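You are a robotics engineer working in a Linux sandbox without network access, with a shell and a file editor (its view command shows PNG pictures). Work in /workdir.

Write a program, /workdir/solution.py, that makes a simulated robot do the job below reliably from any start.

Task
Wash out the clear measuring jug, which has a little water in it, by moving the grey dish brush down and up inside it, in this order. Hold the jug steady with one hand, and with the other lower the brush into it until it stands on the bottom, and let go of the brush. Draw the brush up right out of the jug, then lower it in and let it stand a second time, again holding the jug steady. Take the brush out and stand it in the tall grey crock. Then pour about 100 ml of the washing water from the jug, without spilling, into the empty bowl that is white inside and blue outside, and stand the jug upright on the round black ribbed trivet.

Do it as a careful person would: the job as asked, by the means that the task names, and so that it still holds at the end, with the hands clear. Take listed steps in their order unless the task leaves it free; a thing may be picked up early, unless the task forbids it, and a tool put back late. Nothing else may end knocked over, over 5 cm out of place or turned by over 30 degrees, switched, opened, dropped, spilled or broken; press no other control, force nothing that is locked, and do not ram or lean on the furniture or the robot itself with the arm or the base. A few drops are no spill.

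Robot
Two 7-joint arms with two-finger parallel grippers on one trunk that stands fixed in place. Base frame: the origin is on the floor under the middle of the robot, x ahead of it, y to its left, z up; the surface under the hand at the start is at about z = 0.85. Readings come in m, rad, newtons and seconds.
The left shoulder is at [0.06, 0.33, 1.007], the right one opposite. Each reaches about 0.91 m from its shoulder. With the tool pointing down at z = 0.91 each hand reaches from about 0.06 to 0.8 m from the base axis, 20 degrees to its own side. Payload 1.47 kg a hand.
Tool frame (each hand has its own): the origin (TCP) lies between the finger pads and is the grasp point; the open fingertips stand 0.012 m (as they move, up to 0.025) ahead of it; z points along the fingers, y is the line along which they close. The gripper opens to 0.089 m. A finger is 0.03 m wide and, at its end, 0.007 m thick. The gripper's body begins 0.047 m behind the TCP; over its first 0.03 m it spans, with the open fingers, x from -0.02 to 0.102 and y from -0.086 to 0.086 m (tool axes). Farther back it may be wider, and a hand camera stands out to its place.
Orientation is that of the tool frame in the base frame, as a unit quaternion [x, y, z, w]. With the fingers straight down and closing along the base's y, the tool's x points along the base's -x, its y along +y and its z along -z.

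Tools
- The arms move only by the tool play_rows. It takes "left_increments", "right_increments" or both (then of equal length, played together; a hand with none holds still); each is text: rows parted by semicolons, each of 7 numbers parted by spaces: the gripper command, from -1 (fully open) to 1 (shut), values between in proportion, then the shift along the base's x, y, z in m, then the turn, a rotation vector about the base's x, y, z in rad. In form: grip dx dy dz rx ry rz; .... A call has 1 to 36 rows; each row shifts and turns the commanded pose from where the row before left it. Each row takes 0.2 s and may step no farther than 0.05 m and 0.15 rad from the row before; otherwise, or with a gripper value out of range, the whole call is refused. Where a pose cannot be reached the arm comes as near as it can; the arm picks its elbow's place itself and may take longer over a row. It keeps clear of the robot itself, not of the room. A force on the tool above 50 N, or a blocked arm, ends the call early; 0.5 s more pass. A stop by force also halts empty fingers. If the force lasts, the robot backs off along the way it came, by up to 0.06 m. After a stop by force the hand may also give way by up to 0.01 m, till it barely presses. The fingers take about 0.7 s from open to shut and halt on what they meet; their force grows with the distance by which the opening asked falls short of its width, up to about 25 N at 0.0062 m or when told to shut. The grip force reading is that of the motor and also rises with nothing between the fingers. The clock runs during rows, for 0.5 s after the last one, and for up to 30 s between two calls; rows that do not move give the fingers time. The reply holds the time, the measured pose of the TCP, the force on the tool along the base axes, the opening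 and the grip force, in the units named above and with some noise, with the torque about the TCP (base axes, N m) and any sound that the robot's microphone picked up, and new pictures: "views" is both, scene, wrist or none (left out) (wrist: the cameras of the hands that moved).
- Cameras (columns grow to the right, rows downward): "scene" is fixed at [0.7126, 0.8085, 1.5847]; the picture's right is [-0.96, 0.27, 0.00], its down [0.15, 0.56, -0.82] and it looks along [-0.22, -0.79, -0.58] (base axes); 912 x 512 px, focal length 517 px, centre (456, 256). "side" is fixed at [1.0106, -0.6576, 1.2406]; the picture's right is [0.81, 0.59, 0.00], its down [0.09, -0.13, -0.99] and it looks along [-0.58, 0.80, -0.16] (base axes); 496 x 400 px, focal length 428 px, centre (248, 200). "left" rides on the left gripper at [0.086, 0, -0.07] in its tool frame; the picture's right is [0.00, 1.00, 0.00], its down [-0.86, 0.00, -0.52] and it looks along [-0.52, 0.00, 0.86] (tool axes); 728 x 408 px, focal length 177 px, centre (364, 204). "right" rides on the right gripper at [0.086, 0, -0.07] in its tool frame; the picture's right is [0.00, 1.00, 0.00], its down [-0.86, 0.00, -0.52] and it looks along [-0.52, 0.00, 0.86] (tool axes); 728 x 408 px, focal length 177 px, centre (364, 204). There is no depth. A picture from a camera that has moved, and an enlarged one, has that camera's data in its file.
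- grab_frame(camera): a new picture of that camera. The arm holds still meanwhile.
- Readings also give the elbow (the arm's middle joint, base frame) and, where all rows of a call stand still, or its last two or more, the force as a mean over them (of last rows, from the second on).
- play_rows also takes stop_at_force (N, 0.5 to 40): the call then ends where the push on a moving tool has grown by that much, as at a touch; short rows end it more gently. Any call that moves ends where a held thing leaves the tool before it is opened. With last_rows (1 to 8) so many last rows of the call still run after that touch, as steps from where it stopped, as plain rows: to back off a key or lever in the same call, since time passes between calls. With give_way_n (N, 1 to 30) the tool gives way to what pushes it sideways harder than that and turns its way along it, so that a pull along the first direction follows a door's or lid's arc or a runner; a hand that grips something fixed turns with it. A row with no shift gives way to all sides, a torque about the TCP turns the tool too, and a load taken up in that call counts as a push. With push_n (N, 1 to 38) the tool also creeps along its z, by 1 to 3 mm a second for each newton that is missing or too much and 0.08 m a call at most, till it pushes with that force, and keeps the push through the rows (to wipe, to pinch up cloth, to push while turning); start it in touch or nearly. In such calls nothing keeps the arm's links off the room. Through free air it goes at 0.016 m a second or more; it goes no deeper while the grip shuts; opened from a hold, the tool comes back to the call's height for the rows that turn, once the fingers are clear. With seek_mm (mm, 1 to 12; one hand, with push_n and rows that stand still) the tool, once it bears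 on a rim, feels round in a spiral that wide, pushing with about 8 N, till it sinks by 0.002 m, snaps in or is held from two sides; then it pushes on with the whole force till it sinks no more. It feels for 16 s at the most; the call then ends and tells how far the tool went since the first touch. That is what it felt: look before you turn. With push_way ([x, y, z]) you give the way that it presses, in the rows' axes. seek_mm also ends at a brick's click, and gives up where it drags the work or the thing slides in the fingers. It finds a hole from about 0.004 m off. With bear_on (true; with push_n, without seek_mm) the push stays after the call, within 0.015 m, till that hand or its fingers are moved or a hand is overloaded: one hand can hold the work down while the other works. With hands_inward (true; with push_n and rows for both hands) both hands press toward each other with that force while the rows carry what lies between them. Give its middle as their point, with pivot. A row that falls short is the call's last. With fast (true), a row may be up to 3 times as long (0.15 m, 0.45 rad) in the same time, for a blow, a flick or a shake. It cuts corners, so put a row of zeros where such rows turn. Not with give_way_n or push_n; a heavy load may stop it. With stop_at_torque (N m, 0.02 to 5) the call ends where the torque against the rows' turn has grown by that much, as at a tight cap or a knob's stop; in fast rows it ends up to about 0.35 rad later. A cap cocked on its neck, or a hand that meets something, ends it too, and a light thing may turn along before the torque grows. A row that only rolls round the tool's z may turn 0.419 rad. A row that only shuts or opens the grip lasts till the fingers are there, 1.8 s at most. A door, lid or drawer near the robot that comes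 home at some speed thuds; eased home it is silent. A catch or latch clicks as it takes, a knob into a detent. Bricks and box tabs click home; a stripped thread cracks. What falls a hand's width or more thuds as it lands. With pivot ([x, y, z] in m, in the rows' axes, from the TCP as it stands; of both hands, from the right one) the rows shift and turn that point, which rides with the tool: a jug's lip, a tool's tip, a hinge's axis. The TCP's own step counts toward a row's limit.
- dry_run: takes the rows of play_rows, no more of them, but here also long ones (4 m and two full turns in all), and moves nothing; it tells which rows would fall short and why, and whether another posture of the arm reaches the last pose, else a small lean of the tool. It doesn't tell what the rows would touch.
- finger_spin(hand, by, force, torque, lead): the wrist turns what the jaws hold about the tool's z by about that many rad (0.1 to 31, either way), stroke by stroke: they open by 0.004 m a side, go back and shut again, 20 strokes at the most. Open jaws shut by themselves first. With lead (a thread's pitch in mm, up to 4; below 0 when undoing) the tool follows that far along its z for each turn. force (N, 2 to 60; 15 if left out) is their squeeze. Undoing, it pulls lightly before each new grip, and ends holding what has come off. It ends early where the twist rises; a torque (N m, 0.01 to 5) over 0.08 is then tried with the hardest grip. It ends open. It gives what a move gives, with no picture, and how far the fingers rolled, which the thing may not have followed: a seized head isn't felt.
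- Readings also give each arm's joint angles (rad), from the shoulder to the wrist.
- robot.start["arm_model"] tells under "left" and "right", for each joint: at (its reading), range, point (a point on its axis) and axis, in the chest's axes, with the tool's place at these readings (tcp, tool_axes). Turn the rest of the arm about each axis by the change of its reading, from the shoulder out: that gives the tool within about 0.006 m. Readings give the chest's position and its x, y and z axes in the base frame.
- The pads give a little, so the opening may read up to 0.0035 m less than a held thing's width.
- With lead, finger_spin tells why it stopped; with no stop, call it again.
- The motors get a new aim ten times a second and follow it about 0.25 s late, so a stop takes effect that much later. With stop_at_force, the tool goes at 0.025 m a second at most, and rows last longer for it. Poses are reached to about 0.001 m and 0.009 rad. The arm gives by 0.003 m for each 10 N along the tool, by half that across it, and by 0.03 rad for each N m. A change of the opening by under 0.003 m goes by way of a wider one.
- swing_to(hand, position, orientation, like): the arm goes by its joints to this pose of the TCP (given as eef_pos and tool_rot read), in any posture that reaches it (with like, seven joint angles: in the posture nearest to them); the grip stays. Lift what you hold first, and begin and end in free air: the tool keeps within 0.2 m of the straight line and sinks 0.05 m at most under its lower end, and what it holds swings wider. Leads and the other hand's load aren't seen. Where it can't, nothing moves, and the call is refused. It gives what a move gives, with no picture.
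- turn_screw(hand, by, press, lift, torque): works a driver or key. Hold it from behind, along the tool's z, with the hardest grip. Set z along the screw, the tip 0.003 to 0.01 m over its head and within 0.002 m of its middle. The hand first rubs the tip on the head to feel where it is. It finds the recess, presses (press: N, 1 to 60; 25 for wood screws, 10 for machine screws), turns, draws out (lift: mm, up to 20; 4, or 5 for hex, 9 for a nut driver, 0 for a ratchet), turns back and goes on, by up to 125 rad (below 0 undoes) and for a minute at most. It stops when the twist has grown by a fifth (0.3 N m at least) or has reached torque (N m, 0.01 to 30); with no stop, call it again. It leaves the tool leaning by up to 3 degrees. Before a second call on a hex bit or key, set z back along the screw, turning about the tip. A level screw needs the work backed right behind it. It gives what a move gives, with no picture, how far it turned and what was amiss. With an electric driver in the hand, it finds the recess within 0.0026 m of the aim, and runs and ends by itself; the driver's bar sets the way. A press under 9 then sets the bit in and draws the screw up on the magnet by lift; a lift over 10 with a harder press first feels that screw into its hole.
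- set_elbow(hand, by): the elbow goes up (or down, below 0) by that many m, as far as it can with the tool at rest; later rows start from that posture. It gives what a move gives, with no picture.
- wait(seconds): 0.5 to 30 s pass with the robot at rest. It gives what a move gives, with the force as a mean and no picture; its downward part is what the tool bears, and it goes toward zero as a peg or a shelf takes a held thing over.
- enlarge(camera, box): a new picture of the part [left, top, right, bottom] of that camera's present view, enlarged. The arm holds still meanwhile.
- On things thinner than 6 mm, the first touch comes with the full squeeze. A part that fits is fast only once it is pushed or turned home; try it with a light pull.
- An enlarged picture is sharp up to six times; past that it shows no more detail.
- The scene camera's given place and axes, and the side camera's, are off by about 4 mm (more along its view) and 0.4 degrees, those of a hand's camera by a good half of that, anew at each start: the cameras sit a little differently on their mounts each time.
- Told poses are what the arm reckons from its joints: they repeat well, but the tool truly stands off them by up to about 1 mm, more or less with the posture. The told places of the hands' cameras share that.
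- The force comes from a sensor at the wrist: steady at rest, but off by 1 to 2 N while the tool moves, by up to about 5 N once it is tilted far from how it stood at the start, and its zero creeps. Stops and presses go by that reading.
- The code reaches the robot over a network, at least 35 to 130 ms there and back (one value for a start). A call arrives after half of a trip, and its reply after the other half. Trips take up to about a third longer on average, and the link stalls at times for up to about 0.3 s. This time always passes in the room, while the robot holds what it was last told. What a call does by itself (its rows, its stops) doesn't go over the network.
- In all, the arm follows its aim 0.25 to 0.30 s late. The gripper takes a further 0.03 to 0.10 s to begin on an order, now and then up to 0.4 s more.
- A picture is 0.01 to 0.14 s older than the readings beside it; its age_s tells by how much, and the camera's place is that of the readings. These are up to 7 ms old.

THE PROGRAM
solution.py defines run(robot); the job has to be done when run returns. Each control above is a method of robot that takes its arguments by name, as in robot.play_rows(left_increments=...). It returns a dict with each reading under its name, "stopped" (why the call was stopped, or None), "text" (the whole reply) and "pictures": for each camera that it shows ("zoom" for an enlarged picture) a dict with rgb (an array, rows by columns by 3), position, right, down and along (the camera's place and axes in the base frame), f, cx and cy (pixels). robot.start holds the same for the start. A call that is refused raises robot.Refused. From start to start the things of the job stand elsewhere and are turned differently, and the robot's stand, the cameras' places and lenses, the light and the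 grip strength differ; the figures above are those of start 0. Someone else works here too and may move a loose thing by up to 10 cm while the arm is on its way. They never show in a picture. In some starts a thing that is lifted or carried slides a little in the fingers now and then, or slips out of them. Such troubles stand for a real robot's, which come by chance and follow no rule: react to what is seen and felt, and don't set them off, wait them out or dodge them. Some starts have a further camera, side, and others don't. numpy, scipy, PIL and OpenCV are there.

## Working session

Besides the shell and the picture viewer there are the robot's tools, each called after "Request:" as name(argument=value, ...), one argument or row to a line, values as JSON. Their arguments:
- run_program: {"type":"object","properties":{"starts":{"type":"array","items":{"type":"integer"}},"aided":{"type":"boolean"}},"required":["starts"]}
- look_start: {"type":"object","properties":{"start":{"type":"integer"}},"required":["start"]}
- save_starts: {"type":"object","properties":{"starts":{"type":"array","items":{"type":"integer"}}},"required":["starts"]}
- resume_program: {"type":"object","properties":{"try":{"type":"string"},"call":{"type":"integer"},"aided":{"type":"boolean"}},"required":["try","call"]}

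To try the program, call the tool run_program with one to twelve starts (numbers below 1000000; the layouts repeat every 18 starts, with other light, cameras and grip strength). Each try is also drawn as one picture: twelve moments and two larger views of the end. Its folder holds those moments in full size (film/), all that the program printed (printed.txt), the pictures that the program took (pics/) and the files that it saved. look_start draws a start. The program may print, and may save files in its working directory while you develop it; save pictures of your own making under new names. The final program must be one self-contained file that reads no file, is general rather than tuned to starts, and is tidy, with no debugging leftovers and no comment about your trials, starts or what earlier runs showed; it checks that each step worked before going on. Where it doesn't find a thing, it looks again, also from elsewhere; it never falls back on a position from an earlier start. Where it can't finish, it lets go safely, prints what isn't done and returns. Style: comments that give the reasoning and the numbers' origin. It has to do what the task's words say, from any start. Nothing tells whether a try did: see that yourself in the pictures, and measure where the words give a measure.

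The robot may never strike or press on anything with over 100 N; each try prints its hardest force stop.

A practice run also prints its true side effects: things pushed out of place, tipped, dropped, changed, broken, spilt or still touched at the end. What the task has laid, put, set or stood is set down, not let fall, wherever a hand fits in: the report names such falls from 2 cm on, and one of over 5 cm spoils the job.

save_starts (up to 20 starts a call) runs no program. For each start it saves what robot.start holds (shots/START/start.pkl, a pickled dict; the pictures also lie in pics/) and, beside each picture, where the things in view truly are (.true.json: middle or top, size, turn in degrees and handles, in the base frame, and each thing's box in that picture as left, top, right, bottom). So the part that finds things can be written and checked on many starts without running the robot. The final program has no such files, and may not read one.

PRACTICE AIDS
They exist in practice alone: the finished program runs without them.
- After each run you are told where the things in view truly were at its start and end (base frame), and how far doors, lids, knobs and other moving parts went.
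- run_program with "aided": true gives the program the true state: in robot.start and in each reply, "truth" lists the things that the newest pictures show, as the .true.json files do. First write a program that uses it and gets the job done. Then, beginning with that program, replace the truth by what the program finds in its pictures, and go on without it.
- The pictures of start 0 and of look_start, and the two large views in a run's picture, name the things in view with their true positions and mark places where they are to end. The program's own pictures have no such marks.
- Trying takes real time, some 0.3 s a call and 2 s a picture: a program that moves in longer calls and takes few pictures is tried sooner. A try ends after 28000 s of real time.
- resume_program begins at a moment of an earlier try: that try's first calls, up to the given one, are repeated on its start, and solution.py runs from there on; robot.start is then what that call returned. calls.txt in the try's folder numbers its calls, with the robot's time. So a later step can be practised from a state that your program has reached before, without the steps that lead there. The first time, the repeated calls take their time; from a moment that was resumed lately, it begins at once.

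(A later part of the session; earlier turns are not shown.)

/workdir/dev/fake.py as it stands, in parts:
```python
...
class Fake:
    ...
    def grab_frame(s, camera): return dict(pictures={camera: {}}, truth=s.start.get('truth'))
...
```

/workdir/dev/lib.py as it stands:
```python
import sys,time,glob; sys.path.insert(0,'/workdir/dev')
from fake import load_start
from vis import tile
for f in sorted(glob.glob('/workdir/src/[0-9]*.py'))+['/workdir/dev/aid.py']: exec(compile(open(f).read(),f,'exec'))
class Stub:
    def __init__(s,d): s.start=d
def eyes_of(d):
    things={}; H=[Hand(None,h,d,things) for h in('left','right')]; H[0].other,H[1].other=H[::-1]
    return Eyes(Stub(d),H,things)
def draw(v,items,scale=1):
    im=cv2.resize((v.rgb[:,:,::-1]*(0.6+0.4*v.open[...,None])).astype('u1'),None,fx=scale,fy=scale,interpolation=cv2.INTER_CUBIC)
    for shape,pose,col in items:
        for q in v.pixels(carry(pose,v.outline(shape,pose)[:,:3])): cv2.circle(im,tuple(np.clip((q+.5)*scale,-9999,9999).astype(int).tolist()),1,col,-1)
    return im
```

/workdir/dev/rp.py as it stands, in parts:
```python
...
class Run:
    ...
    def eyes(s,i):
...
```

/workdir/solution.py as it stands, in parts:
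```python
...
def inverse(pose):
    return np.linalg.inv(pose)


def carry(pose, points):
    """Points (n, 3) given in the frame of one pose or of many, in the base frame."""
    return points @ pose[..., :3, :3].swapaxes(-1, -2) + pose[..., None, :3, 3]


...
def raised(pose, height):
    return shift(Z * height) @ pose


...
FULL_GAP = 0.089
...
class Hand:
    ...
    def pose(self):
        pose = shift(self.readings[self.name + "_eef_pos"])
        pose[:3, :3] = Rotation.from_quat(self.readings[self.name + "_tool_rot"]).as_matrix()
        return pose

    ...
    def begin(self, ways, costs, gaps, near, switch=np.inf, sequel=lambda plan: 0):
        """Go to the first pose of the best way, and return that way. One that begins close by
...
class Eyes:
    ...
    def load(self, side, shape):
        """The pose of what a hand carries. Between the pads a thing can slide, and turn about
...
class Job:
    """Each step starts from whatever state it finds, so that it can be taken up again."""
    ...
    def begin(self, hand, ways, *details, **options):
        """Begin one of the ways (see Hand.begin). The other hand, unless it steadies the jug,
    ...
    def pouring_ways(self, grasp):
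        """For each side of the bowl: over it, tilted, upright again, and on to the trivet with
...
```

Request:
run_program(
  starts=[65,70,79,90,91,92,94,96,97,102,104,107],
  aided=true,
)

```text
start 65: the program ran to its end; ended at 262 s after 196 calls; force stops 0; side effects: none; picture: runs/021_start65/film.png
truly, at the start (base frame, m): measuring jug middle [0.46, 0.053, 0.922], turned -146.0 degrees; dish brush middle [0.361, -0.311, 0.87], turned -177.0 degrees; utensil crock middle [0.54, -0.124, 0.93], turned 89.0 degrees; cereal bowl middle [0.262, 0.264, 0.884], turned 10.0 degrees; trivet top [0.751, 0.22, 0.868], turned 108.0 degrees
truly, at the end (base frame, m): measuring jug middle [0.737, 0.219, 0.94], turned -165.0 degrees; dish brush middle [0.551, -0.142, 0.976], turned 120.0 degrees; utensil crock middle [0.54, -0.124, 0.93], turned 89.0 degrees; cereal bowl middle [0.262, 0.264, 0.884], turned 10.0 degrees; trivet top [0.751, 0.22, 0.868], turned 108.0 degrees
truly, parts that move: left hot plate heat dial turns from 210 (shut) to 0 (open) degrees: 210 at the start, 210 to 210 on the way, 210 at the end
Done: the bowl holds about 102 ml.
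real 1123 s, cpu 47 s

start 70: the program ran to its end; ended at 269 s after 199 calls; force stops 0; side effects: none; picture: runs/021_start70/film.png
truly, at the start (base frame, m): measuring jug middle [0.585, 0.048, 0.922], turned 2.0 degrees; dish brush middle [0.36, -0.095, 0.87], turned 78.0 degrees; utensil crock middle [0.561, -0.12, 0.93], turned -148.0 degrees; cereal bowl middle [0.327, 0.3, 0.884], turned -128.0 degrees; trivet top [0.743, 0.298, 0.868], turned -16.0 degrees
truly, at the end (base frame, m): measuring jug middle [0.754, 0.31, 0.94], turned 44.0 degrees; dish brush middle [0.577, -0.136, 0.976], turned 134.0 degrees; utensil crock middle [0.561, -0.12, 0.93], turned -148.0 degrees; cereal bowl middle [0.327, 0.3, 0.884], turned -128.0 degrees; trivet top [0.743, 0.298, 0.868], turned -16.0 degrees
truly, parts that move: left hot plate heat dial turns from 210 (shut) to 0 (open) degrees: 210 at the start, 210 to 210 on the way, 210 at the end
Done: the bowl holds about 96 ml.
real 1199 s, cpu 51 s

start 79: the program ran to its end; ended at 350 s after 259 calls; force stops 0; side effects: none; picture: runs/021_start79/film.png
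truly, at the start (base frame, m): measuring jug middle [0.355, 0.133, 0.922], turned -44.0 degrees; dish brush middle [0.286, -0.147, 0.87], turned 92.0 degrees; utensil crock middle [0.543, -0.212, 0.93], turned 121.0 degrees; cereal bowl middle [0.344, 0.471, 0.884], turned 1.0 degrees; trivet top [0.821, 0.28, 0.868], turned 0.0 degrees
truly, at the end (base frame, m): measuring jug middle [0.806, 0.274, 0.94], turned -167.0 degrees; dish brush middle [0.539, -0.19, 0.976], turned -78.0 degrees; utensil crock middle [0.543, -0.212, 0.93], turned 121.0 degrees; cereal bowl middle [0.344, 0.471, 0.884], turned 1.0 degrees; trivet top [0.821, 0.28, 0.868], turned 0.0 degrees
Trying to stand the brush in the jug: the jug does not stay in one place.
Trying to stand the brush in the jug: the jug does not stay in one place.
Trying to stand the brush in the jug: the jug does not stay in one place.
Trying to stand the brush in the jug: the jug does not stay in one place.
Done: the bowl holds about 97 ml.
real 1382 s, cpu 80 s

start 90: the program ran to its end; ended at 259 s after 195 calls; force stops 0; side effects: measuring jug tipped; spilled 74 ml or g; measuring jug was dropped, not set down; something was spilt; picture: runs/021_start90/film.png
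truly, at the start (base frame, m): measuring jug middle [0.5, 0.108, 0.922], turned 22.0 degrees; dish brush middle [0.36, -0.149, 0.87], turned 95.0 degrees; utensil crock middle [0.647, -0.206, 0.93], turned -36.0 degrees; cereal bowl middle [0.415, 0.343, 0.884], turned 108.0 degrees; trivet top [0.791, 0.246, 0.868], turned 66.0 degrees
truly, at the end (base frame, m): measuring jug middle [0.702, 0.342, 0.908], turned 78.0 degrees; dish brush middle [0.666, -0.217, 0.977], turned 153.0 degrees; utensil crock middle [0.647, -0.206, 0.93], turned -36.0 degrees; cereal bowl middle [0.412, 0.344, 0.884], turned 110.0 degrees; trivet top [0.791, 0.246, 0.868], turned 66.0 degrees
truly, parts that move: left hot plate heat dial turns from 210 (shut) to 0 (open) degrees: 210 at the start, 210 to 210 on the way, 210 at the end; dial turns from 0 (shut) to 355 (open) degrees: 0 at the start, 0 to 0 on the way, 0 at the end
Trying to stand the brush in the jug: the brush has been moved.
Trying to pour 100 ml into the bowl: the jug slipped out of the left hand.
Trying to pour 100 ml into the bowl: the jug is not to be seen.
Trying to pour 100 ml into the bowl: the jug is not to be seen.
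Trying to pour 100 ml into the bowl: the jug is not to be seen.
Trying to pour 100 ml into the bowl: the jug is not to be seen.
Not done: pour 100 ml into the bowl; stand the jug on the trivet.
real 1387 s, cpu 43 s

start 91: the program ran to its end; ended at 256 s after 182 calls; force stops 0; side effects: none; picture: runs/021_start91/film.png
truly, at the start (base frame, m): measuring jug middle [0.457, 0.065, 0.922], turned 82.0 degrees; dish brush middle [0.323, 0.018, 0.87], turned -96.0 degrees; utensil crock middle [0.511, -0.145, 0.93], turned 20.0 degrees; cereal bowl middle [0.323, 0.373, 0.884], turned -87.0 degrees; trivet top [0.675, 0.228, 0.868], turned 50.0 degrees
truly, at the end (base frame, m): measuring jug middle [0.667, 0.238, 0.94], turned 117.0 degrees; dish brush middle [0.522, -0.167, 0.977], turned 120.0 degrees; utensil crock middle [0.511, -0.145, 0.93], turned 20.0 degrees; cereal bowl middle [0.323, 0.373, 0.884], turned -87.0 degrees; trivet top [0.675, 0.228, 0.868], turned 50.0 degrees
Done: the bowl holds about 96 ml.
real 1033 s, cpu 47 s

start 92: the program ran to its end; ended at 281 s after 205 calls; force stops 0; side effects: none; picture: runs/021_start92/film.png
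truly, at the start (base frame, m): measuring jug middle [0.521, 0.037, 0.922], turned 179.0 degrees; dish brush middle [0.441, -0.163, 0.87], turned -111.0 degrees; utensil crock middle [0.639, -0.131, 0.93], turned -130.0 degrees; cereal bowl middle [0.567, 0.266, 0.884], turned 81.0 degrees; trivet top [0.821, 0.179, 0.868], turned 164.0 degrees
truly, at the end (base frame, m): measuring jug middle [0.807, 0.185, 0.94], turned 166.0 degrees; dish brush middle [0.66, -0.136, 0.976], turned 166.0 degrees; utensil crock middle [0.639, -0.131, 0.93], turned -130.0 degrees; cereal bowl middle [0.567, 0.266, 0.884], turned 81.0 degrees; trivet top [0.821, 0.179, 0.868], turned 164.0 degrees
truly, parts that move: left hot plate heat dial turns from 210 (shut) to 0 (open) degrees: 210 at the start, 210 to 210 on the way, 210 at the end
Done: the bowl holds about 100 ml.
real 1174 s, cpu 63 s

start 94: the program ran to its end; ended at 228 s after 175 calls; force stops 0; side effects: none; picture: runs/021_start94/film.png
truly, at the start (base frame, m): measuring jug middle [0.437, 0.176, 0.922], turned -165.0 degrees; dish brush middle [0.412, -0.212, 0.87], turned 155.0 degrees; utensil crock middle [0.654, -0.136, 0.93], turned -54.0 degrees; cereal bowl middle [0.449, 0.412, 0.884], turned -91.0 degrees; trivet top [0.854, 0.259, 0.868], turned -101.0 degrees
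truly, at the end (base frame, m): measuring jug middle [0.841, 0.26, 0.94], turned -179.0 degrees; dish brush middle [0.666, -0.119, 0.976], turned -119.0 degrees; utensil crock middle [0.654, -0.136, 0.93], turned -54.0 degrees; cereal bowl middle [0.449, 0.412, 0.884], turned -91.0 degrees; trivet top [0.854, 0.259, 0.868], turned -101.0 degrees
Done: the bowl holds about 96 ml.
real 960 s, cpu 45 s

start 96: the program ran to its end; ended at 244 s after 177 calls; force stops 0; side effects: none; picture: runs/021_start96/film.png
truly, at the start (base frame, m): measuring jug middle [0.486, 0.01, 0.922], turned -8.0 degrees; dish brush middle [0.446, -0.253, 0.87], turned 82.0 degrees; utensil crock middle [0.664, -0.169, 0.93], turned 108.0 degrees; cereal bowl middle [0.407, 0.375, 0.884], turned -116.0 degrees; trivet top [0.829, 0.171, 0.868], turned 51.0 degrees
truly, at the end (base frame, m): measuring jug middle [0.805, 0.174, 0.94], turned 164.0 degrees; dish brush middle [0.688, -0.163, 0.978], turned -162.0 degrees; utensil crock middle [0.664, -0.169, 0.93], turned 108.0 degrees; cereal bowl middle [0.407, 0.375, 0.884], turned -116.0 degrees; trivet top [0.829, 0.171, 0.868], turned 51.0 degrees
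Done: the bowl holds about 97 ml.
real 997 s, cpu 45 s

start 97: the program ran to its end; ended at 306 s after 213 calls; force stops 0; side effects: none; picture: runs/021_start97/film.png
truly, at the start (base frame, m): measuring jug middle [0.356, 0.133, 0.922], turned -44.0 degrees; dish brush middle [0.286, -0.147, 0.87], turned 92.0 degrees; utensil crock middle [0.543, -0.212, 0.93], turned 121.0 degrees; cereal bowl middle [0.344, 0.471, 0.884], turned 1.0 degrees; trivet top [0.821, 0.28, 0.868], turned 0.0 degrees
truly, at the end (base frame, m): measuring jug middle [0.807, 0.284, 0.94], turned 165.0 degrees; dish brush middle [0.522, -0.215, 0.976], turned 2.0 degrees; utensil crock middle [0.543, -0.212, 0.93], turned 121.0 degrees; cereal bowl middle [0.344, 0.471, 0.884], turned 1.0 degrees; trivet top [0.821, 0.28, 0.868], turned 0.0 degrees
Trying to stand the brush in the jug: the brush slipped out of the right hand.
Done: the bowl holds about 97 ml.
real 1119 s, cpu 60 s

start 102: the program ran to its end; ended at 384 s after 265 calls; force stops 0; side effects: none; picture: runs/021_start102/film.png
truly, at the start (base frame, m): measuring jug middle [0.642, 0.051, 0.922], turned -15.0 degrees; dish brush middle [0.411, -0.014, 0.87], turned -80.0 degrees; utensil crock middle [0.645, -0.188, 0.93], turned 162.0 degrees; cereal bowl middle [0.579, 0.326, 0.884], turned 91.0 degrees; trivet top [0.857, 0.166, 0.868], turned 83.0 degrees
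truly, at the end (base frame, m): measuring jug middle [0.852, 0.177, 0.94], turned 121.0 degrees; dish brush middle [0.668, -0.187, 0.977], turned -176.0 degrees; utensil crock middle [0.645, -0.188, 0.93], turned 162.0 degrees; cereal bowl middle [0.579, 0.326, 0.884], turned 91.0 degrees; trivet top [0.857, 0.166, 0.868], turned 83.0 degrees
truly, parts that move: left hot plate heat dial turns from 210 (shut) to 0 (open) degrees: 210 at the start, 210 to 210 on the way, 210 at the end
Trying to stand the brush in the jug: the brush slipped out of the right hand.
Trying to stand the brush in the crock: the brush slipped out of the right hand.
Trying to stand the brush in the crock: the right hand cannot get to the brush.
Done: the bowl holds about 97 ml.
real 1238 s, cpu 71 s

start 104: the program ran to its end; ended at 255 s after 176 calls; force stops 0; side effects: none; picture: runs/021_start104/film.png
truly, at the start (base frame, m): measuring jug middle [0.471, 0.174, 0.922], turned -114.0 degrees; dish brush middle [0.439, -0.155, 0.87], turned 118.0 degrees; utensil crock middle [0.628, -0.238, 0.93], turned 103.0 degrees; cereal bowl middle [0.406, 0.489, 0.884], turned -149.0 degrees; trivet top [0.897, 0.194, 0.868], turned -83.0 degrees
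truly, at the end (base frame, m): measuring jug middle [0.464, 0.168, 0.922], turned -122.0 degrees; dish brush middle [0.445, -0.161, 0.87], turned -88.0 degrees; utensil crock middle [0.628, -0.238, 0.93], turned 103.0 degrees; cereal bowl middle [0.406, 0.489, 0.884], turned -149.0 degrees; trivet top [0.897, 0.194, 0.868], turned -83.0 degrees
Trying to find the things: the brush is not to be seen.
Trying to find the things: the brush is not to be seen.
Trying to stand the brush in the jug a second time: the brush is not to be seen in the right hand.
Trying to stand the brush in the jug a second time: the brush is not to be seen in the right hand.
Trying to stand the brush in the jug a second time: the brush is not to be seen in the right hand.
Trying to stand the brush in the jug a second time: the brush is not to be seen in the right hand.
Trying to stand the brush in the jug a second time: the brush is not to be seen in the right hand.
Not done: stand the brush in the jug a second time; stand the brush in the crock; pour 100 ml into the bowl; stand the jug on the trivet.
real 681 s, cpu 44 s

start 107: the program ran to its end; ended at 286 s after 201 calls; force stops 0; side effects: none; picture: runs/021_start107/film.png
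truly, at the start (base frame, m): measuring jug middle [0.592, 0.079, 0.922], turned -22.0 degrees; dish brush middle [0.456, -0.174, 0.87], turned -85.0 degrees; utensil crock middle [0.652, -0.138, 0.93], turned 90.0 degrees; cereal bowl middle [0.372, 0.121, 0.884], turned 95.0 degrees; trivet top [0.847, 0.139, 0.868], turned 114.0 degrees
truly, at the end (base frame, m): measuring jug middle [0.832, 0.143, 0.94], turned 163.0 degrees; dish brush middle [0.675, -0.144, 0.976], turned 165.0 degrees; utensil crock middle [0.652, -0.138, 0.93], turned 90.0 degrees; cereal bowl middle [0.372, 0.121, 0.884], turned 95.0 degrees; trivet top [0.847, 0.139, 0.868], turned 114.0 degrees
truly, parts that move: left hot plate heat dial turns from 210 (shut) to 0 (open) degrees: 210 at the start, 210 to 210 on the way, 210 at the end
Done: the bowl holds about 97 ml.
real 1097 s, cpu 53 s
```

```bash
cd /workdir/dev; export OMP_NUM_THREADS=1; grep -v '^   swing\|^   off' ../runs/021_start90/log.txt | cut -c1-170 | tail -52 | head -44; python3 rp.py 021_start90 | tail -14
```

```text
   look 15 locate ['crock'] ['scene', 'left'] 0.4s None
   look 16 load ['right'] ['scene', 'left', 'right'] 1.8s pose
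172.7 play_rows put_brush_away>stand_brush>bring_brush_over>move gaps 0.0396 0.024 F [-0.2, 0.1, 0.1] [0.1, 0.4, -0.7]  
179.8 play_rows put_brush_away>stand_brush>feel_way_to>move gaps 0.0396 0.024 F [-0.2, 0.4, 0.0] [-0.1, 0.2, -0.4]  
   look 17 locate ['crock'] ['scene', 'left'] 0.4s None
183.4 play_rows put_brush_away>stand_brush>move gaps 0.0396 0.024 F [-0.1, 0.1, 0.2] [0.3, 0.2, -0.5]  
185.3 play_rows put_brush_away>stand_brush>touch_down>move gaps 0.0396 0.024 F [0.1, 0.1, -0.1] [0.1, -0.1, -0.4] stopped in row 6 (right hand): the force on the tool cha
186.8 play_rows put_brush_away>stand_brush>let_go>set_gap gaps 0.0396 0.05 F [-0.1, 0.3, 0.0] [0.1, 0.2, 0.1]  
188.2 play_rows put_brush_away>stand_brush>back_off>move gaps 0.0396 0.05 F [-0.2, 0.3, 0.1] [0.2, 0.1, 0.0]  
189.8 wait put_brush_away>stand_brush gaps 0.0396 0.05 F [-0.1, 0.2, 0.2] [0.0, 0.2, 0.1]  
191.5 swing_to put_brush_away>park>travel gaps 0.0396 0.05 F [-0.2, 0.1, 0.2] [0.0, 0.4, 0.3]  
192.9 swing_to put_brush_away>park>travel gaps 0.0396 0.05 F [0.0, 0.3, 0.1] [0.0, 0.2, 0.0]  
194.3 swing_to put_brush_away>park>travel gaps 0.0396 0.05 F [-0.3, 0.3, 0.1] [-0.2, 0.3, 0.3]  
195.7 swing_to put_brush_away>park>travel gaps 0.0396 0.05 F [-0.2, 0.4, 0.1] [-0.1, 0.1, 0.1]  
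   look 18 standing_brush ['crock'] ['scene', 'left', 'right'] 1.6s pose
   look 19 locate ['jug'] ['scene', 'left', 'right'] 1.1s None
202.4 swing_to close_in_on_jug>travel gaps 0.0396 0.05 F [-0.1, 0.2, -0.4] [0.0, 0.3, -0.1]  
203.7 swing_to close_in_on_jug>travel gaps 0.0396 0.05 F [0.2, 0.4, 0.1] [-0.1, 0.2, 0.0]  
205.0 swing_to close_in_on_jug>travel gaps 0.0396 0.05 F [0.0, 0.6, 0.0] [-0.1, 0.3, -0.1]  
206.3 swing_to close_in_on_jug>travel gaps 0.0396 0.05 F [0.0, 1.2, -0.4] [0.0, 0.3, 0.1]  
   look 20 locate ['jug'] ['scene', 'left', 'right'] 1.1s None
208.8 play_rows pour>take_jug>close_in_on_jug>close_in>move gaps 0.0396 0.05 F [-0.1, 0.8, -0.2] [-0.2, 0.3, 0.4]  
212.2 play_rows pour>take_jug>close_in_on_jug>close_in>feel_way_to>move gaps 0.0396 0.05 F [-0.1, 1.0, -0.2] [-0.4, 0.0, 0.2]  
   look 21 near_last_place ['jug'] ['scene', 'left', 'right'] 1.0s pose
215.2 play_rows pour>take_jug>take>grip>set_gap gaps 0.0065 0.05 F [-0.6, 1.1, -0.4] [-0.3, 0.1, 0.2]  
218.1 play_rows pour>take_jug>move gaps 0.0065 0.05 F [-0.1, 0.6, -2.9] [-0.2, 0.1, 0.1]  
221.3 play_rows pour>move gaps 0.0 0.05 F [-0.3, 1.9, -1.2] [-0.2, -0.2, 0.0] stopped in row 12 (left hand): the held thing left the tool; the commanded pose is now the m
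222.6 play_rows recover>set_gap gaps 0.0 0.058 F [-0.5, 1.4, -0.2] [-0.2, 0.3, 0.1]  
223.5 play_rows recover>park>move gaps 0.0 0.058 F [-0.5, 1.1, -0.3] [-0.3, 0.4, 0.1]  
224.8 play_rows recover>set_gap gaps 0.0299 0.058 F [-0.5, 1.3, -0.4] [-0.3, 0.4, 0.2]  
226.2 swing_to recover>park>travel gaps 0.0299 0.058 F [-0.1, 0.9, -0.3] [-0.1, 0.1, 0.3]  
227.4 swing_to recover>park>travel gaps 0.0299 0.058 F [-0.3, 0.4, -0.1] [-0.3, 0.2, 0.3]  
228.7 swing_to recover>park>travel gaps 0.0299 0.058 F [-0.1, 0.1, 0.1] [-0.1, 0.2, 0.1]  
   look 22 locate ['jug'] ['scene', 'left', 'right', 'scene', 'left', 'right'] 0.7s trouble
232.1 play_rows recover>park>move gaps 0.0299 0.058 F [0.1, 0.1, 0.0] [-0.3, 0.1, 0.2]  
233.4 play_rows recover>set_gap gaps 0.058 0.058 F [0.0, 0.3, 0.2] [-0.1, 0.4, 0.0]  
235.1 play_rows recover>park>move gaps 0.058 0.058 F [-0.1, 0.2, 0.1] [-0.2, 0.3, 0.0]  
   look 23 locate ['jug'] ['scene', 'left', 'right', 'scene', 'left', 'right'] 1.3s trouble
239.0 play_rows recover>park>move gaps 0.058 0.058 F [-0.1, 0.1, 0.1] [0.2, 0.5, 0.0]  
240.7 play_rows recover>park>move gaps 0.058 0.058 F [-0.2, -0.2, 0.3] [0.0, 0.3, 0.1]  
   look 24 locate ['jug'] ['scene', 'left', 'scene', 'left', 'right'] 0.7s trouble
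243.4 swing_to recover>park>travel gaps 0.058 0.058 F [-0.1, -0.1, 0.2] [0.1, 0.6, 0.2]  
244.8 swing_to recover>park>travel gaps 0.058 0.058 F [-0.2, 0.2, 0.0] [0.2, 0.6, 0.1]  
246.1 swing_to recover>park>travel gaps 0.058 0.058 F [-0.2, 0.0, -0.1] [0.1, 0.5, 0.0]  
16 load brush 1.3s 0.47 x2 2/3  [ 0  1 -1] yaw -76/-77 tilt 92.9/94 | before [2 4 2] yaw -33/-77 tilt 93.1/94
17 locate crock 0.2s 0.49 x1 2/2  [ 0 -1  0] 
18 standi brush 1.2s 0.64 x3 3/3  [-1  1  1] yaw 153/153 tilt 61.9/63 | before [-3  1 -1] yaw 150/153 tilt 62.6/63
19 locate jug 0.7s 0.50 x2 3/3  [0 0 0] yaw 20/20 tilt 0.0/0 
20 locate jug 0.7s 0.50 x1 3/3  [0 1 0] yaw 20/20 tilt 0.0/0 
21 near_l jug 0.7s 0.50 x1 3/3  [0 1 0] yaw 19/20 tilt 0.0/0 | before [0 1 0] yaw 20/20 tilt 0.0/0
TROUBLE the jug is not to be seen
22 locate jug 0.4s None  [-257   11  126] yaw 64/78 tilt 0.4/75 
TROUBLE the jug is not to be seen
23 locate jug 0.9s None  [-257   11  126] yaw 64/78 tilt 0.4/75 
TROUBLE the jug is not to be seen
24 locate jug 0.4s None  [-257   11  126] yaw 64/78 tilt 0.4/75 
TROUBLE the jug is not to be seen
25 locate jug 0.5s None  [-257   11  126] yaw 64/78 tilt 0.4/75 
```

```bash
cd /workdir/dev; export OMP_NUM_THREADS=1; python3 rp.py 021_start104; python3 rp.py 021_start79 | head -32
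```

```text
TROUBLE the brush is not to be seen
0 survey jug 5.6s 0.47 x1 3/3 None [ 2 -3  0] yaw -114/-114 tilt 0.0/0 | before 
TROUBLE the brush is not to be seen
1 survey jug 3.5s None None [ 2 -3  0] yaw -114/-114 tilt 0.0/0 | before [ 2 -3  0] yaw -114/-114 tilt 0.0/0
2 survey jug 4.5s 0.32 x2 2/3 None [ 2 -3  0] yaw -114/-114 tilt 0.0/0 | before [ 2 -3  0] yaw -114/-114 tilt 0.0/0
3 locate brush 1.4s 0.48 x1 2/3  [ 4 -3 -1] yaw 118/118 tilt 0.0/0 
4 locate brush 1.5s 0.44 x2 3/3  [ 3 -1 -1] yaw 118/118 tilt 0.0/0 
5 near_l brush 1.4s 0.43 x0 3/3  [ 3 -1 -1] yaw 118/118 tilt 0.0/0 | before [ 3 -1 -1] yaw 118/118 tilt 0.0/0
6 locate jug 0.7s 0.45 x0 2/2  [ 2 -2  0] yaw -113/-114 tilt 0.0/0 
7 locate jug 0.7s 0.47 x4 2/2  [0 0 0] yaw -113/-114 tilt 0.0/0 
8 near_l jug 0.7s 0.44 x2 2/2  [1 0 0] yaw -113/-114 tilt 0.0/0 | before [0 0 0] yaw -113/-114 tilt 0.0/0
9 load brush 0.6s 0.41 x1 1/1  [-1  3  2] yaw 102/100 tilt 94.7/93 | before [0 0 3] yaw 105/100 tilt 92.8/93
10 standi brush 2.1s 0.46 x0 2/3  [0 0 3] yaw -107/-106 tilt 60.0/60 | before [1 1 1] yaw -108/-106 tilt 64.4/60
TROUBLE the brush is not to be seen in the right hand
11 load brush 0.0s None None [  7 -28 212] yaw 84/-106 tilt 93.4/60 | before [  7 -28 212] yaw 84/-106 tilt 93.4/60
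TROUBLE the brush is not to be seen in the right hand
12 load brush 0.0s None None [  6 -27 213] yaw 91/-106 tilt 93.0/60 | before [  6 -27 213] yaw 91/-106 tilt 93.0/60
13 locate jug 0.6s 0.34 x0 1/1  [-1 -1  0] yaw -116/-117 tilt 0.0/0 
14 locate jug 1.0s 0.47 x2 2/2  [0 0 0] yaw -117/-117 tilt 0.0/0 
15 near_l jug 0.6s 0.45 x1 2/2  [-1  0  0] yaw -117/-117 tilt 0.0/0 | before [0 0 0] yaw -117/-117 tilt 0.0/0
TROUBLE the brush is not to be seen in the right hand
16 load brush 0.0s None None [ -4 312   2] yaw 91/58 tilt 93.0/93 | before [ -4 312   2] yaw 91/58 tilt 93.0/93
17 locate jug 0.5s 0.36 x0 1/1  [-1  0  0] yaw -120/-120 tilt 0.0/0 
18 locate jug 0.6s 0.51 x0 2/2  [0 0 0] yaw -119/-120 tilt 0.0/0 
19 near_l jug 0.6s 0.46 x0 2/2  [0 0 0] yaw -120/-120 tilt 0.0/0 | before [0 0 0] yaw -119/-120 tilt 0.0/0
TROUBLE the brush is not to be seen in the right hand
20 load brush 0.0s None None [-19 310   3] yaw 104/52 tilt 93.2/93 | before [-19 310   3] yaw 104/52 tilt 93.2/93
21 locate jug 0.3s 0.40 x0 1/1  [-1  0  0] yaw -117/-120 tilt 0.0/0 
22 locate jug 0.6s 0.49 x1 2/2  [0 0 0] yaw -119/-120 tilt 0.0/0 
23 near_l jug 0.9s 0.46 x5 2/2  [1 1 0] yaw -120/-120 tilt 0.0/0 | before [0 0 0] yaw -119/-120 tilt 0.0/0
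TROUBLE the brush is not to be seen in the right hand
24 load brush 0.0s None None [ 13 311   1] yaw 91/71 tilt 93.2/93 | before [ 13 311   1] yaw 91/71 tilt 93.2/93
0 survey jug 7.5s 0.35 x11 3/3 None [2 2 0] yaw -44/-44 tilt 0.0/0 | before 
1 locate brush 1.2s 0.46 x3 3/3  [ 5  1 -1] yaw 92/92 tilt 0.0/0 
2 locate brush 1.3s 0.47 x5 3/3  [ 3 -1 -1] yaw 92/92 tilt 0.0/0 
3 near_l brush 1.3s 0.46 x2 3/3  [ 2 -1 -1] yaw 92/92 tilt 0.0/0 | before [ 3 -1 -1] yaw 92/92 tilt 0.0/0
4 locate jug 0.6s 0.48 x1 2/2  [ 1 -1  0] yaw -44/-44 tilt 0.0/0 
5 locate jug 0.3s 0.39 x0 1/1  [-23   9   0] yaw -166/-44 tilt 0.0/0 
6 locate jug 0.5s 0.40 x0 1/2  [2 3 0] yaw -41/-44 tilt 0.0/0 
7 locate jug 0.3s 0.39 x0 1/1  [-23  10   0] yaw -170/-44 tilt 0.0/0 
8 locate jug 0.3s 0.39 x0 1/1  [0 1 0] yaw -47/-44 tilt 0.0/0 
9 locate jug 0.6s 0.49 x0 2/2  [ 0 -1  0] yaw -44/-44 tilt 0.0/0 
10 locate jug 0.3s 0.39 x0 1/1  [-22   9   0] yaw -166/-44 tilt 0.0/0 
11 locate jug 0.5s 0.43 x1 2/2  [1 1 0] yaw -45/-44 tilt 0.0/0 
12 locate jug 0.3s 0.38 x0 1/1  [-23   9   0] yaw -166/-44 tilt 0.0/0 
13 locate jug 0.5s 0.43 x1 2/2  [1 1 0] yaw -43/-44 tilt 0.0/0 
14 locate jug 0.5s 0.49 x1 2/2  [0 0 0] yaw -44/-44 tilt 0.0/0 
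15 locate jug 0.2s 0.40 x0 1/1  [-22   9   0] yaw -166/-44 tilt 0.0/0 
16 locate jug 0.5s 0.44 x0 2/2  [1 1 0] yaw -43/-44 tilt 0.0/0 
17 locate jug 0.3s 0.40 x0 1/1  [-23   8   0] yaw -167/-44 tilt 0.0/0 
18 locate jug 0.6s 0.45 x0 2/2  [1 1 0] yaw -42/-44 tilt 0.0/0 
19 locate jug 0.5s 0.44 x0 1/1  [2 2 0] yaw -45/-44 tilt 0.0/0 
20 locate jug 0.3s 0.40 x0 1/1  [-23   8   0] yaw -166/-44 tilt 0.0/0 
21 locate jug 0.6s 0.44 x0 2/2  [1 1 0] yaw -44/-44 tilt 0.0/0 
22 locate jug 0.3s 0.38 x0 1/1  [-23   8   0] yaw -166/-44 tilt 0.0/0 
23 locate jug 0.5s 0.43 x1 2/2  [1 0 0] yaw -45/-44 tilt 0.0/0 
24 locate jug 0.5s 0.52 x5 2/2  [1 2 0] yaw -44/-44 tilt 0.0/0 
25 locate jug 0.3s 0.38 x0 1/1  [-22   8   0] yaw -167/-44 tilt 0.0/0 
26 locate jug 0.5s 0.41 x0 1/2  [2 1 0] yaw -42/-44 tilt 0.0/0 
27 locate jug 0.3s 0.38 x0 1/1  [1 2 0] yaw -47/-44 tilt 0.0/0 
28 near_l jug 0.3s 0.34 x0 1/1  [-5 26  0] yaw 75/-44 tilt 0.0/0 | before [1 2 0] yaw -47/-44 tilt 0.0/0
29 load brush 0.5s 0.46 x1 1/1  [-1 -1  1] yaw 137/135 tilt 97.4/98 | before [ 4 -5  1] yaw 137/135 tilt 93.2/98
30 standi brush 1.8s 0.50 x0 2/3  [-4 -1  1] yaw -11/-10 tilt 65.1/65 | before [-3 -1  0] yaw -12/-10 tilt 64.4/65
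31 load brush 0.5s 0.47 x0 1/1  [-1  0  1] yaw 125/128 tilt 93.1/94 | before [-2  0  2] yaw 133/128 tilt 93.4/94Traceback (most recent call last):
  File "/workdir/dev/rp.py", line 44, in <module>
    print(i,r['name'][:6],n,'%.1fs'%r['dt'],'%.2f x%.0f %d/%d'%(e.last[0],e.last[1],len(e.last[2]),len(e.V)) if isinstance(e.last,tuple) else e.last,'' if np.ndim(out)==2 or r['name']=='locate' else out,err(r,n,pose),'| before '+err(r,n,r['things'].get(n)) if r['name'] not in('locate','water_in_bowl') else '',flush=True)
    ~~~~~^^^^^^^^^^^^^^^^^^^^^^^^^^^^^^^^^^^^^^^^^^^^^^^^^^^^^^^^^^^^^^^^^^^^^^^^^^^^^^^^^^^^^^^^^^^^^^^^^^^^^^^^^^^^^^^^^^^^^^^^^^^^^^^^^^^^^^^^^^^^^^^^^^^^^^^^^^^^^^^^^^^^^^^^^^^^^^^^^^^^^^^^^^^^^^^^^^^^^^^^^^^^^^^^^^^^^^^^^^^^^^^^^^^^^^^^^^^^^^^^^^^^^^^^^^^^^^^^^^^^^^^^^^^^^^^^^^^^^^^^^^^^^^^^^^^^^^^^^^^^^^^^^^^^^^^^^
BrokenPipeError: [Errno 32] Broken pipe
Exception ignored on flushing sys.stdout:
BrokenPipeError: [Errno 32] Broken pipe
```

```bash
cd /workdir; ls runs/021_start90 runs/021_start90/film; grep -n "21[5-9]\.\|22[0-2]\." runs/021_start90/calls.txt | cut -c1-700; grep -h "left the tool" runs/0*/log.txt | cut -c1-330; grep -l "left the tool" runs/0*/log.txt
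```

```text
runs/021_start90:
cal.pkl
calls.txt
film
film.png
log.txt
pics
printed.txt
rec.pkl
solution.py

runs/021_start90/film:
00_0s.png
01_14s.png
02_34s.png
03_60s.png
04_77s.png
05_93s.png
06_114s.png
07_141s.png
08_169s.png
09_215s.png
10_236s.png
11_259s.png
149:149 215.2 s play_rows
150:150 218.1 s play_rows
151:151 221.3 s play_rows
152:152 222.6 s play_rows
147.1 play_rows pour>take_jug>move gaps 0.0 0.0496 F [0.3, -0.4, 0.2] [0.3, -0.3, 0.3] stopped in row 5 (left hand): the held thing left the tool; the commanded pose is now the measured one 
147.8 play_rows _run_code>recover>set_gap gaps 0.0 0.0575 F [0.4, -0.2, 0.2] [0.3, -0.2, 0.2] stopped in row 1 (left hand): the held thing left the tool; the commanded pose is now the measured one 
22.6 play_rows take_brush>move gaps 0.0888 0.0 F [0.0, -0.1, -0.1] [0.0, 0.0, 0.0] stopped in row 7 (right hand): the held thing left the tool; the commanded pose is now the measured one 
38.2 swing_to steady_jug>close_in_on_jug>travel gaps 0.0888 0.0 F [0.0, 0.1, 0.1] [0.2, 0.2, 0.5] stopped (right hand): the held thing left the tool; the commanded pose is now the measured one 
165.7 play_rows put_brush_away>take_brush>move gaps 0.0064 0.0 F [0.5, -0.3, -0.4] [0.2, -0.4, 2.7] stopped in row 13 (right hand): the held thing left the tool; the commanded pose is now the measured one 
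221.3 play_rows pour>move gaps 0.0 0.05 F [-0.3, 1.9, -1.2] [-0.2, -0.2, 0.0] stopped in row 12 (left hand): the held thing left the tool; the commanded pose is now the measured one 
runs/008_start3/log.txt
runs/011_start22/log.txt
runs/021_start102/log.txt
runs/021_start90/log.txt
```

View /workdir/runs/021_start90/film.png

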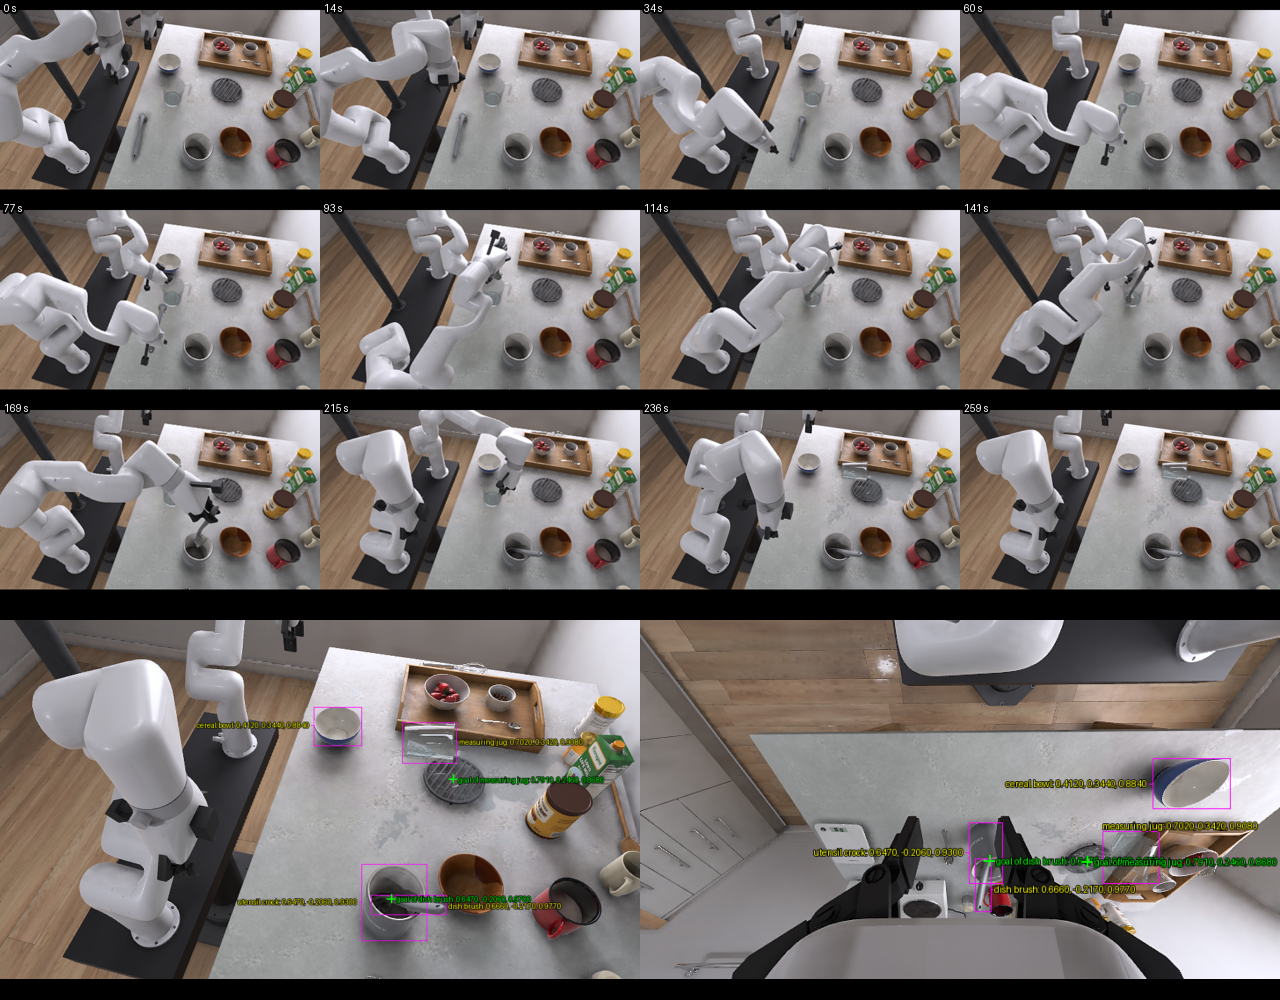

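```bash
cd /workdir; tail -32 runs/020_start70/solution.py | cut -c1-260; grep -n "finger_force" runs/021_start90/*.txt | head -3; cd dev; python3 - <<'EOF'
import pickle,glob
for f in sorted(glob.glob('../runs/0[12][135]_*/rec.pkl')):
    D=pickle.load(open(f,'rb')); print(f.split('/')[2],sorted({(r['readings']['left_finger_gap'],r['readings']['left_finger_force']) for r in D['rec'] if r['loads']['left'][0]})[::4], max(r['readings']['right_finger_force'] for r in D['rec']))
EOF
```

```text
        """How far the joint nearest to its end stands from it."""
        return np.minimum(q - self.low, self.high - q).min(-1)

    def link_balls(self, q):
        """The middles of the links' balls, and the tool's pose."""
        frames, tool, _, _ = self.links(q)
        frames = frames[..., LINK_BALLS[:, 0].astype(int) - 1, :, :]
        at_zero = LINK_BALLS[:, 1:4] + self.shoulder
        return np.einsum("...kij,kj->...ki", frames[..., :3, :3], at_zero) + place(frames), tool


MODEL = {'arm_model': {'left': {'at': [0.84614, -0.40771, -0.11502, 1.41058, -0.05463, 2.13646, -2.43037], 'range': [[-3.05433, 3.05433], [-2.02458, 2.05949], [-3.05433, 3.05433], [-0.05236, 3.15905], [-3.05433, 3.05433], [-1.65806, 3.10669], [-3.05433, 3.0543

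def run(robot):
    import pickle
    D = pickle.load(open('/workdir/runs/015_start70/rec.pkl', 'rb'))['rec'][0]['readings'] if 0 else MODEL
    arm = Arm(D['arm_model']['right'], np.array(D['chest position']))
    o = robot.start
    def go(q, tag):
        nonlocal o
        a = np.array(o['right_joint angles']); T = arm.links(np.linspace(a, q, 20))[1]; t = o['clock']
        sink = min(T[0, 2, 3], T[-1, 2, 3]) - T[:, 2, 3].min()
        try: o = robot.swing_to(hand='right', position=place(T[-1]).tolist(), orientation=Rotation.from_matrix(T[-1, :3, :3]).as_quat().tolist(), like=list(q))
        except robot.Refused as e: print(tag, 'sink %.3f REFUSED' % sink, str(e)[:260]); return
        b = np.array(o['right_joint angles'])
        print(tag, 'ex %.1f off %.2f' % (o['clock'] - t - .7 - abs(a - b).max() / .8, abs(b - q).max()), o['clock'], o['right_finger_gap'], o['right_finger_force'], o['stopped'] or '', o.get('heard') or '', np.round(o['left_wrist_force'], 0).tolist())
    q0 = np.array(o['right_joint angles'])
    for q in ([0.56, -0.14, 0.02, 1.87, 1.17, 0.1, -1.52], [-0.62, -0.03, 0.92, 1.94, -1.17, -0.52, 1.09]):
        go(np.array(q), '\nwhole')
        for p in np.linspace(q0, q, 4)[1:]: go(p, '')
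        for p in np.linspace(q, q0, 4)[1:]: go(p, 'b')
    for p in np.linspace(q0, [-0.18, -0.7, 0.46, 2.51, 0.48, 1.24, 1.83], 5)[1:]: go(p, 'c')
011_start22 [] 27.9
011_start32 [] 0.0
013_start54 [(0.0064, 19.6), (0.0064, 20.0)] 20.4
013_start55 [(0.0061, 27.2), (0.0061, 27.9)] 28.2
013_start57 [(0.0065, 27.5), (0.0065, 28.0)] 28.4
013_start58 [(0.0084, 25.5), (0.0084, 26.1)] 26.2
013_start59 [(0.0065, 27.9), (0.0065, 28.3)] 27.9
013_start62 [(0.0072, 27.9), (0.0084, 28.0)] 28.3
013_start63 [(0.0064, 27.1), (0.0064, 27.9)] 28.4
013_start64 [(0.0065, 27.2), (0.0065, 28.0)] 28.1
013_start65 [] 28.5
013_start67 [(0.0084, 23.5), (0.0084, 24.4)] 24.3
013_start68 [(0.0085, 25.6), (0.0085, 27.0)] 26.3
013_start69 [(0.006, 27.6), (0.0064, 27.6)] 28.4
015_start3 [(0.0064, 20.5), (0.0064, 20.9)] 21.1
015_start54 [(0.0064, 19.7), (0.0064, 20.3)] 20.2
015_start65 [] 28.3
015_start68 [(0.0085, 25.9), (0.0085, 26.7)] 25.8
015_start70 [(0.0065, 22.7), (0.0067, 22.9)] 23.4
015_start71 [(0.0084, 24.6), (0.0084, 25.0)] 25.5
015_start74 [(0.0065, 27.5), (0.0065, 28.2)] 28.6
015_start78 [(0.0065, 27.6), (0.0065, 28.2)] 28.4
015_start79 [(0.0064, 25.6), (0.0064, 26.2)] 27.0
015_start84 [(0.0068, 26.5), (0.0068, 26.9)] 27.3
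015_start86 [(0.0086, 27.5), (0.0086, 28.0)] 28.5
015_start88 [(0.0064, 27.7), (0.0067, 28.0)] 28.1
021_start102 [(0.0085, 27.5), (0.0085, 28.4)] 28.3
021_start104 [] 28.6
021_start107 [(0.0084, 27.2), (0.0084, 28.2)] 28.6
021_start65 [(0.006, 27.7), (0.0065, 27.7)] 28.4
021_start70 [(0.0065, 22.7), (0.0067, 22.9)] 23.4
021_start79 [(0.0064, 25.6), (0.0064, 26.2)] 26.4
021_start90 [] 20.2
021_start91 [(0.0063, 26.5), (0.0063, 27.7)] 27.2
021_start92 [(0.0064, 21.4), (0.0064, 22.0)] 22.2
021_start94 [(0.0072, 25.9), (0.0084, 25.9)] 26.2
021_start96 [(0.0064, 20.3)] 21.1
021_start97 [(0.0064, 24.2), (0.0064, 25.0)] 25.2
```

```bash
cd /workdir/dev; cat > res.py <<'EOF'
# res.py RUN LOOK BODYFILE : build a solution.py for resume_program, with the job's state as after that look
import pickle,sys,glob,base64,numpy as np
D=pickle.load(open(f'/workdir/runs/{sys.argv[1]}/rec.pkl','rb')); k=int(sys.argv[2]); r=D['rec'][k]; n=D['rec'][min(k+1,len(D['rec'])-1)]
S=dict(readings={k:v for k,v in r['readings'].items() if k!='truth'},things=r['after'],mounts=n['mounts'],cov=n['state']['covariance'],loads=r['loads'],plain={c:{**p,'rgb':p['rgb'].shape} for c,p in D['plain'].items()})
src=''.join(open(f).read() for f in sorted(glob.glob('/workdir/src/[0-9]*.py')))
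src+=f'''
import pickle,base64
np.set_printoptions(precision=3,suppress=True,linewidth=200)
S=pickle.loads(base64.b64decode({base64.b64encode(pickle.dumps(S))!r}))
class Px:
    def __init__(s,r): s.r=r; s.start={{**S['readings'],**r.start,'pictures':{{c:{{**p,'rgb':np.zeros(p['rgb'],'u1')}} for c,p in S['plain'].items()}}}}
    def __getattr__(s,k): return getattr(s.r,k)
def run(robot):
    job=Job(Px(robot)); job.things.update(S['things']); job.origins=dict(S['things']); job.eyes.mounts=S['mounts']; job.eyes.covariance=S['cov']
    for h in job.hands: h.load,h.hold=S['loads'][h.name]; h.command=1 if h.readings[h.name+'_finger_force']>10 else 1-2*h.gap/FULL_GAP
    L,R=job.hands
    def truth(n,cam='scene'): return [t for t in robot.grab_frame(camera=cam)['truth'] if n in t['name']][0]
'''+''.join('    '+l for l in open(sys.argv[3]))
open('/workdir/solution.py','w').write(src)
EOF
cat > /tmp/body.py <<'EOF'
L.load='jug'; L.hold=inverse(raised(L.pose,-0.1))@job.things['jug']; job.things['jug']=L.pose@L.hold
print('grasp',inverse(L.hold)[:3])
play=L.play
def show():
    t=truth('jug','left'); e=carry(L.pose@L.hold,np.array([[.0145,0,.0725]]))[0]
    print(L.readings['clock'],L.gap,'at',np.array(t['centre']),'off',np.round(1000*(t['centre']-e)),t['tilt'],L.readings['left_wrist_force'])
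def slow(rows,**o):
    print('rows',len(rows))
    for k in range(0,len(rows),2):
        try: play(rows[k:k+2],**o)
        finally: show()
L.play=slow; show()
ways=job.pouring_ways(inverse(L.hold))
try: job.begin(L,ways,[0]*len(ways),[L.gap]*10,["bowl","trivet","counter"])
except Trouble as t: print(t)
EOF
python3 res.py 021_start90 21 /tmp/body.py
```

```text
(no output)
```

Request:
resume_program(
  try="021_start90",
  call=150,
  aided=true,
)

```text
start 90: the program ran to its end; ended at 228 s after 15 calls; force stops 0; side effects: measuring jug is still touched; picture: runs/022_start90/film.png
truly, at the start (base frame, m): measuring jug middle [0.5, 0.108, 0.922], turned 22.0 degrees; dish brush middle [0.36, -0.149, 0.87], turned 95.0 degrees; utensil crock middle [0.647, -0.206, 0.93], turned -36.0 degrees; cereal bowl middle [0.415, 0.343, 0.884], turned 108.0 degrees; trivet top [0.791, 0.246, 0.868], turned 66.0 degrees
truly, at the end (base frame, m): measuring jug middle [0.466, 0.457, 0.999], turned 75.0 degrees; dish brush middle [0.666, -0.217, 0.977], turned 153.0 degrees; utensil crock middle [0.647, -0.206, 0.93], turned -36.0 degrees; cereal bowl middle [0.415, 0.344, 0.884], turned 109.0 degrees; trivet top [0.791, 0.246, 0.868], turned 66.0 degrees; strawberry middle [0.713, 0.572, 0.889], turned -154.0 degrees; strawberry middle [0.732, 0.599, 0.909], turned -66.0 degrees; strawberry middle [0.754, 0.549, 0.912], turned 106.0 degrees; strawberry middle [0.74, 0.546, 0.891], turned 153.0 degrees; strawberry middle [0.717, 0.604, 0.888], turned -86.0 degrees; cereal bowl middle [0.74, 0.58, 0.893], turned -90.0 degrees; strawberry middle [0.743, 0.576, 0.882], turned 139.0 degrees; strawberry middle [0.732, 0.625, 0.896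], turned -30.0 degrees; strawberry middle [0.77, 0.572, 0.891], turned 12.0 degrees; strawberry middle [0.76, 0.611, 0.889], turned -78.0 degrees; wooden tray middle [0.825, 0.576, 0.881], turned 0.0 degrees
truly, parts that move: left hot plate heat dial turns from 210 (shut) to 0 (open) degrees: 210 at the start, 210 to 210 on the way, 210 at the end; dial turns from 0 (shut) to 355 (open) degrees: 0 at the start, 0 to 0 on the way, 0 at the end
grasp [[-0.65  -0.702 -0.291  0.043]
 [-0.681  0.708 -0.187 -0.039]
 [ 0.337  0.076 -0.938  0.143]]
218.1 0.0065 at [0.507 0.103 0.999] off [  9.  -5. -23.] 8 [-0.1, 0.6, -2.9]
rows 14
219.8 0.0068 at [0.497 0.153 1.   ] off [ 11.  -4. -25.] 9 [-0.1, 1.3, -3.0]
221.1 0.0068 at [0.487 0.203 1.002] off [ 13.  -1. -25.] 10 [-1.0, 1.4, -2.8]
222.4 0.0053 at [0.487 0.257 0.998] off [ 24.   5. -31.] 18 [-0.5, 0.9, -3.2]
223.6 0.0053 at [0.498 0.299 0.994] off [ 44.  -0. -37.] 32 [0.2, 0.2, -2.6]
224.9 0.0044 at [0.501 0.35  0.996] off [ 55.   2. -38.] 39 [0.5, 0.6, -1.8]
226.1 0.0041 at [0.489 0.406 0.997] off [ 51.  11. -39.] 37 [-0.2, 0.8, -2.7]
227.4 0.0036 at [0.466 0.457 0.999] off [ 35.  14. -39.] 27 [-0.7, 0.9, -3.1]
```

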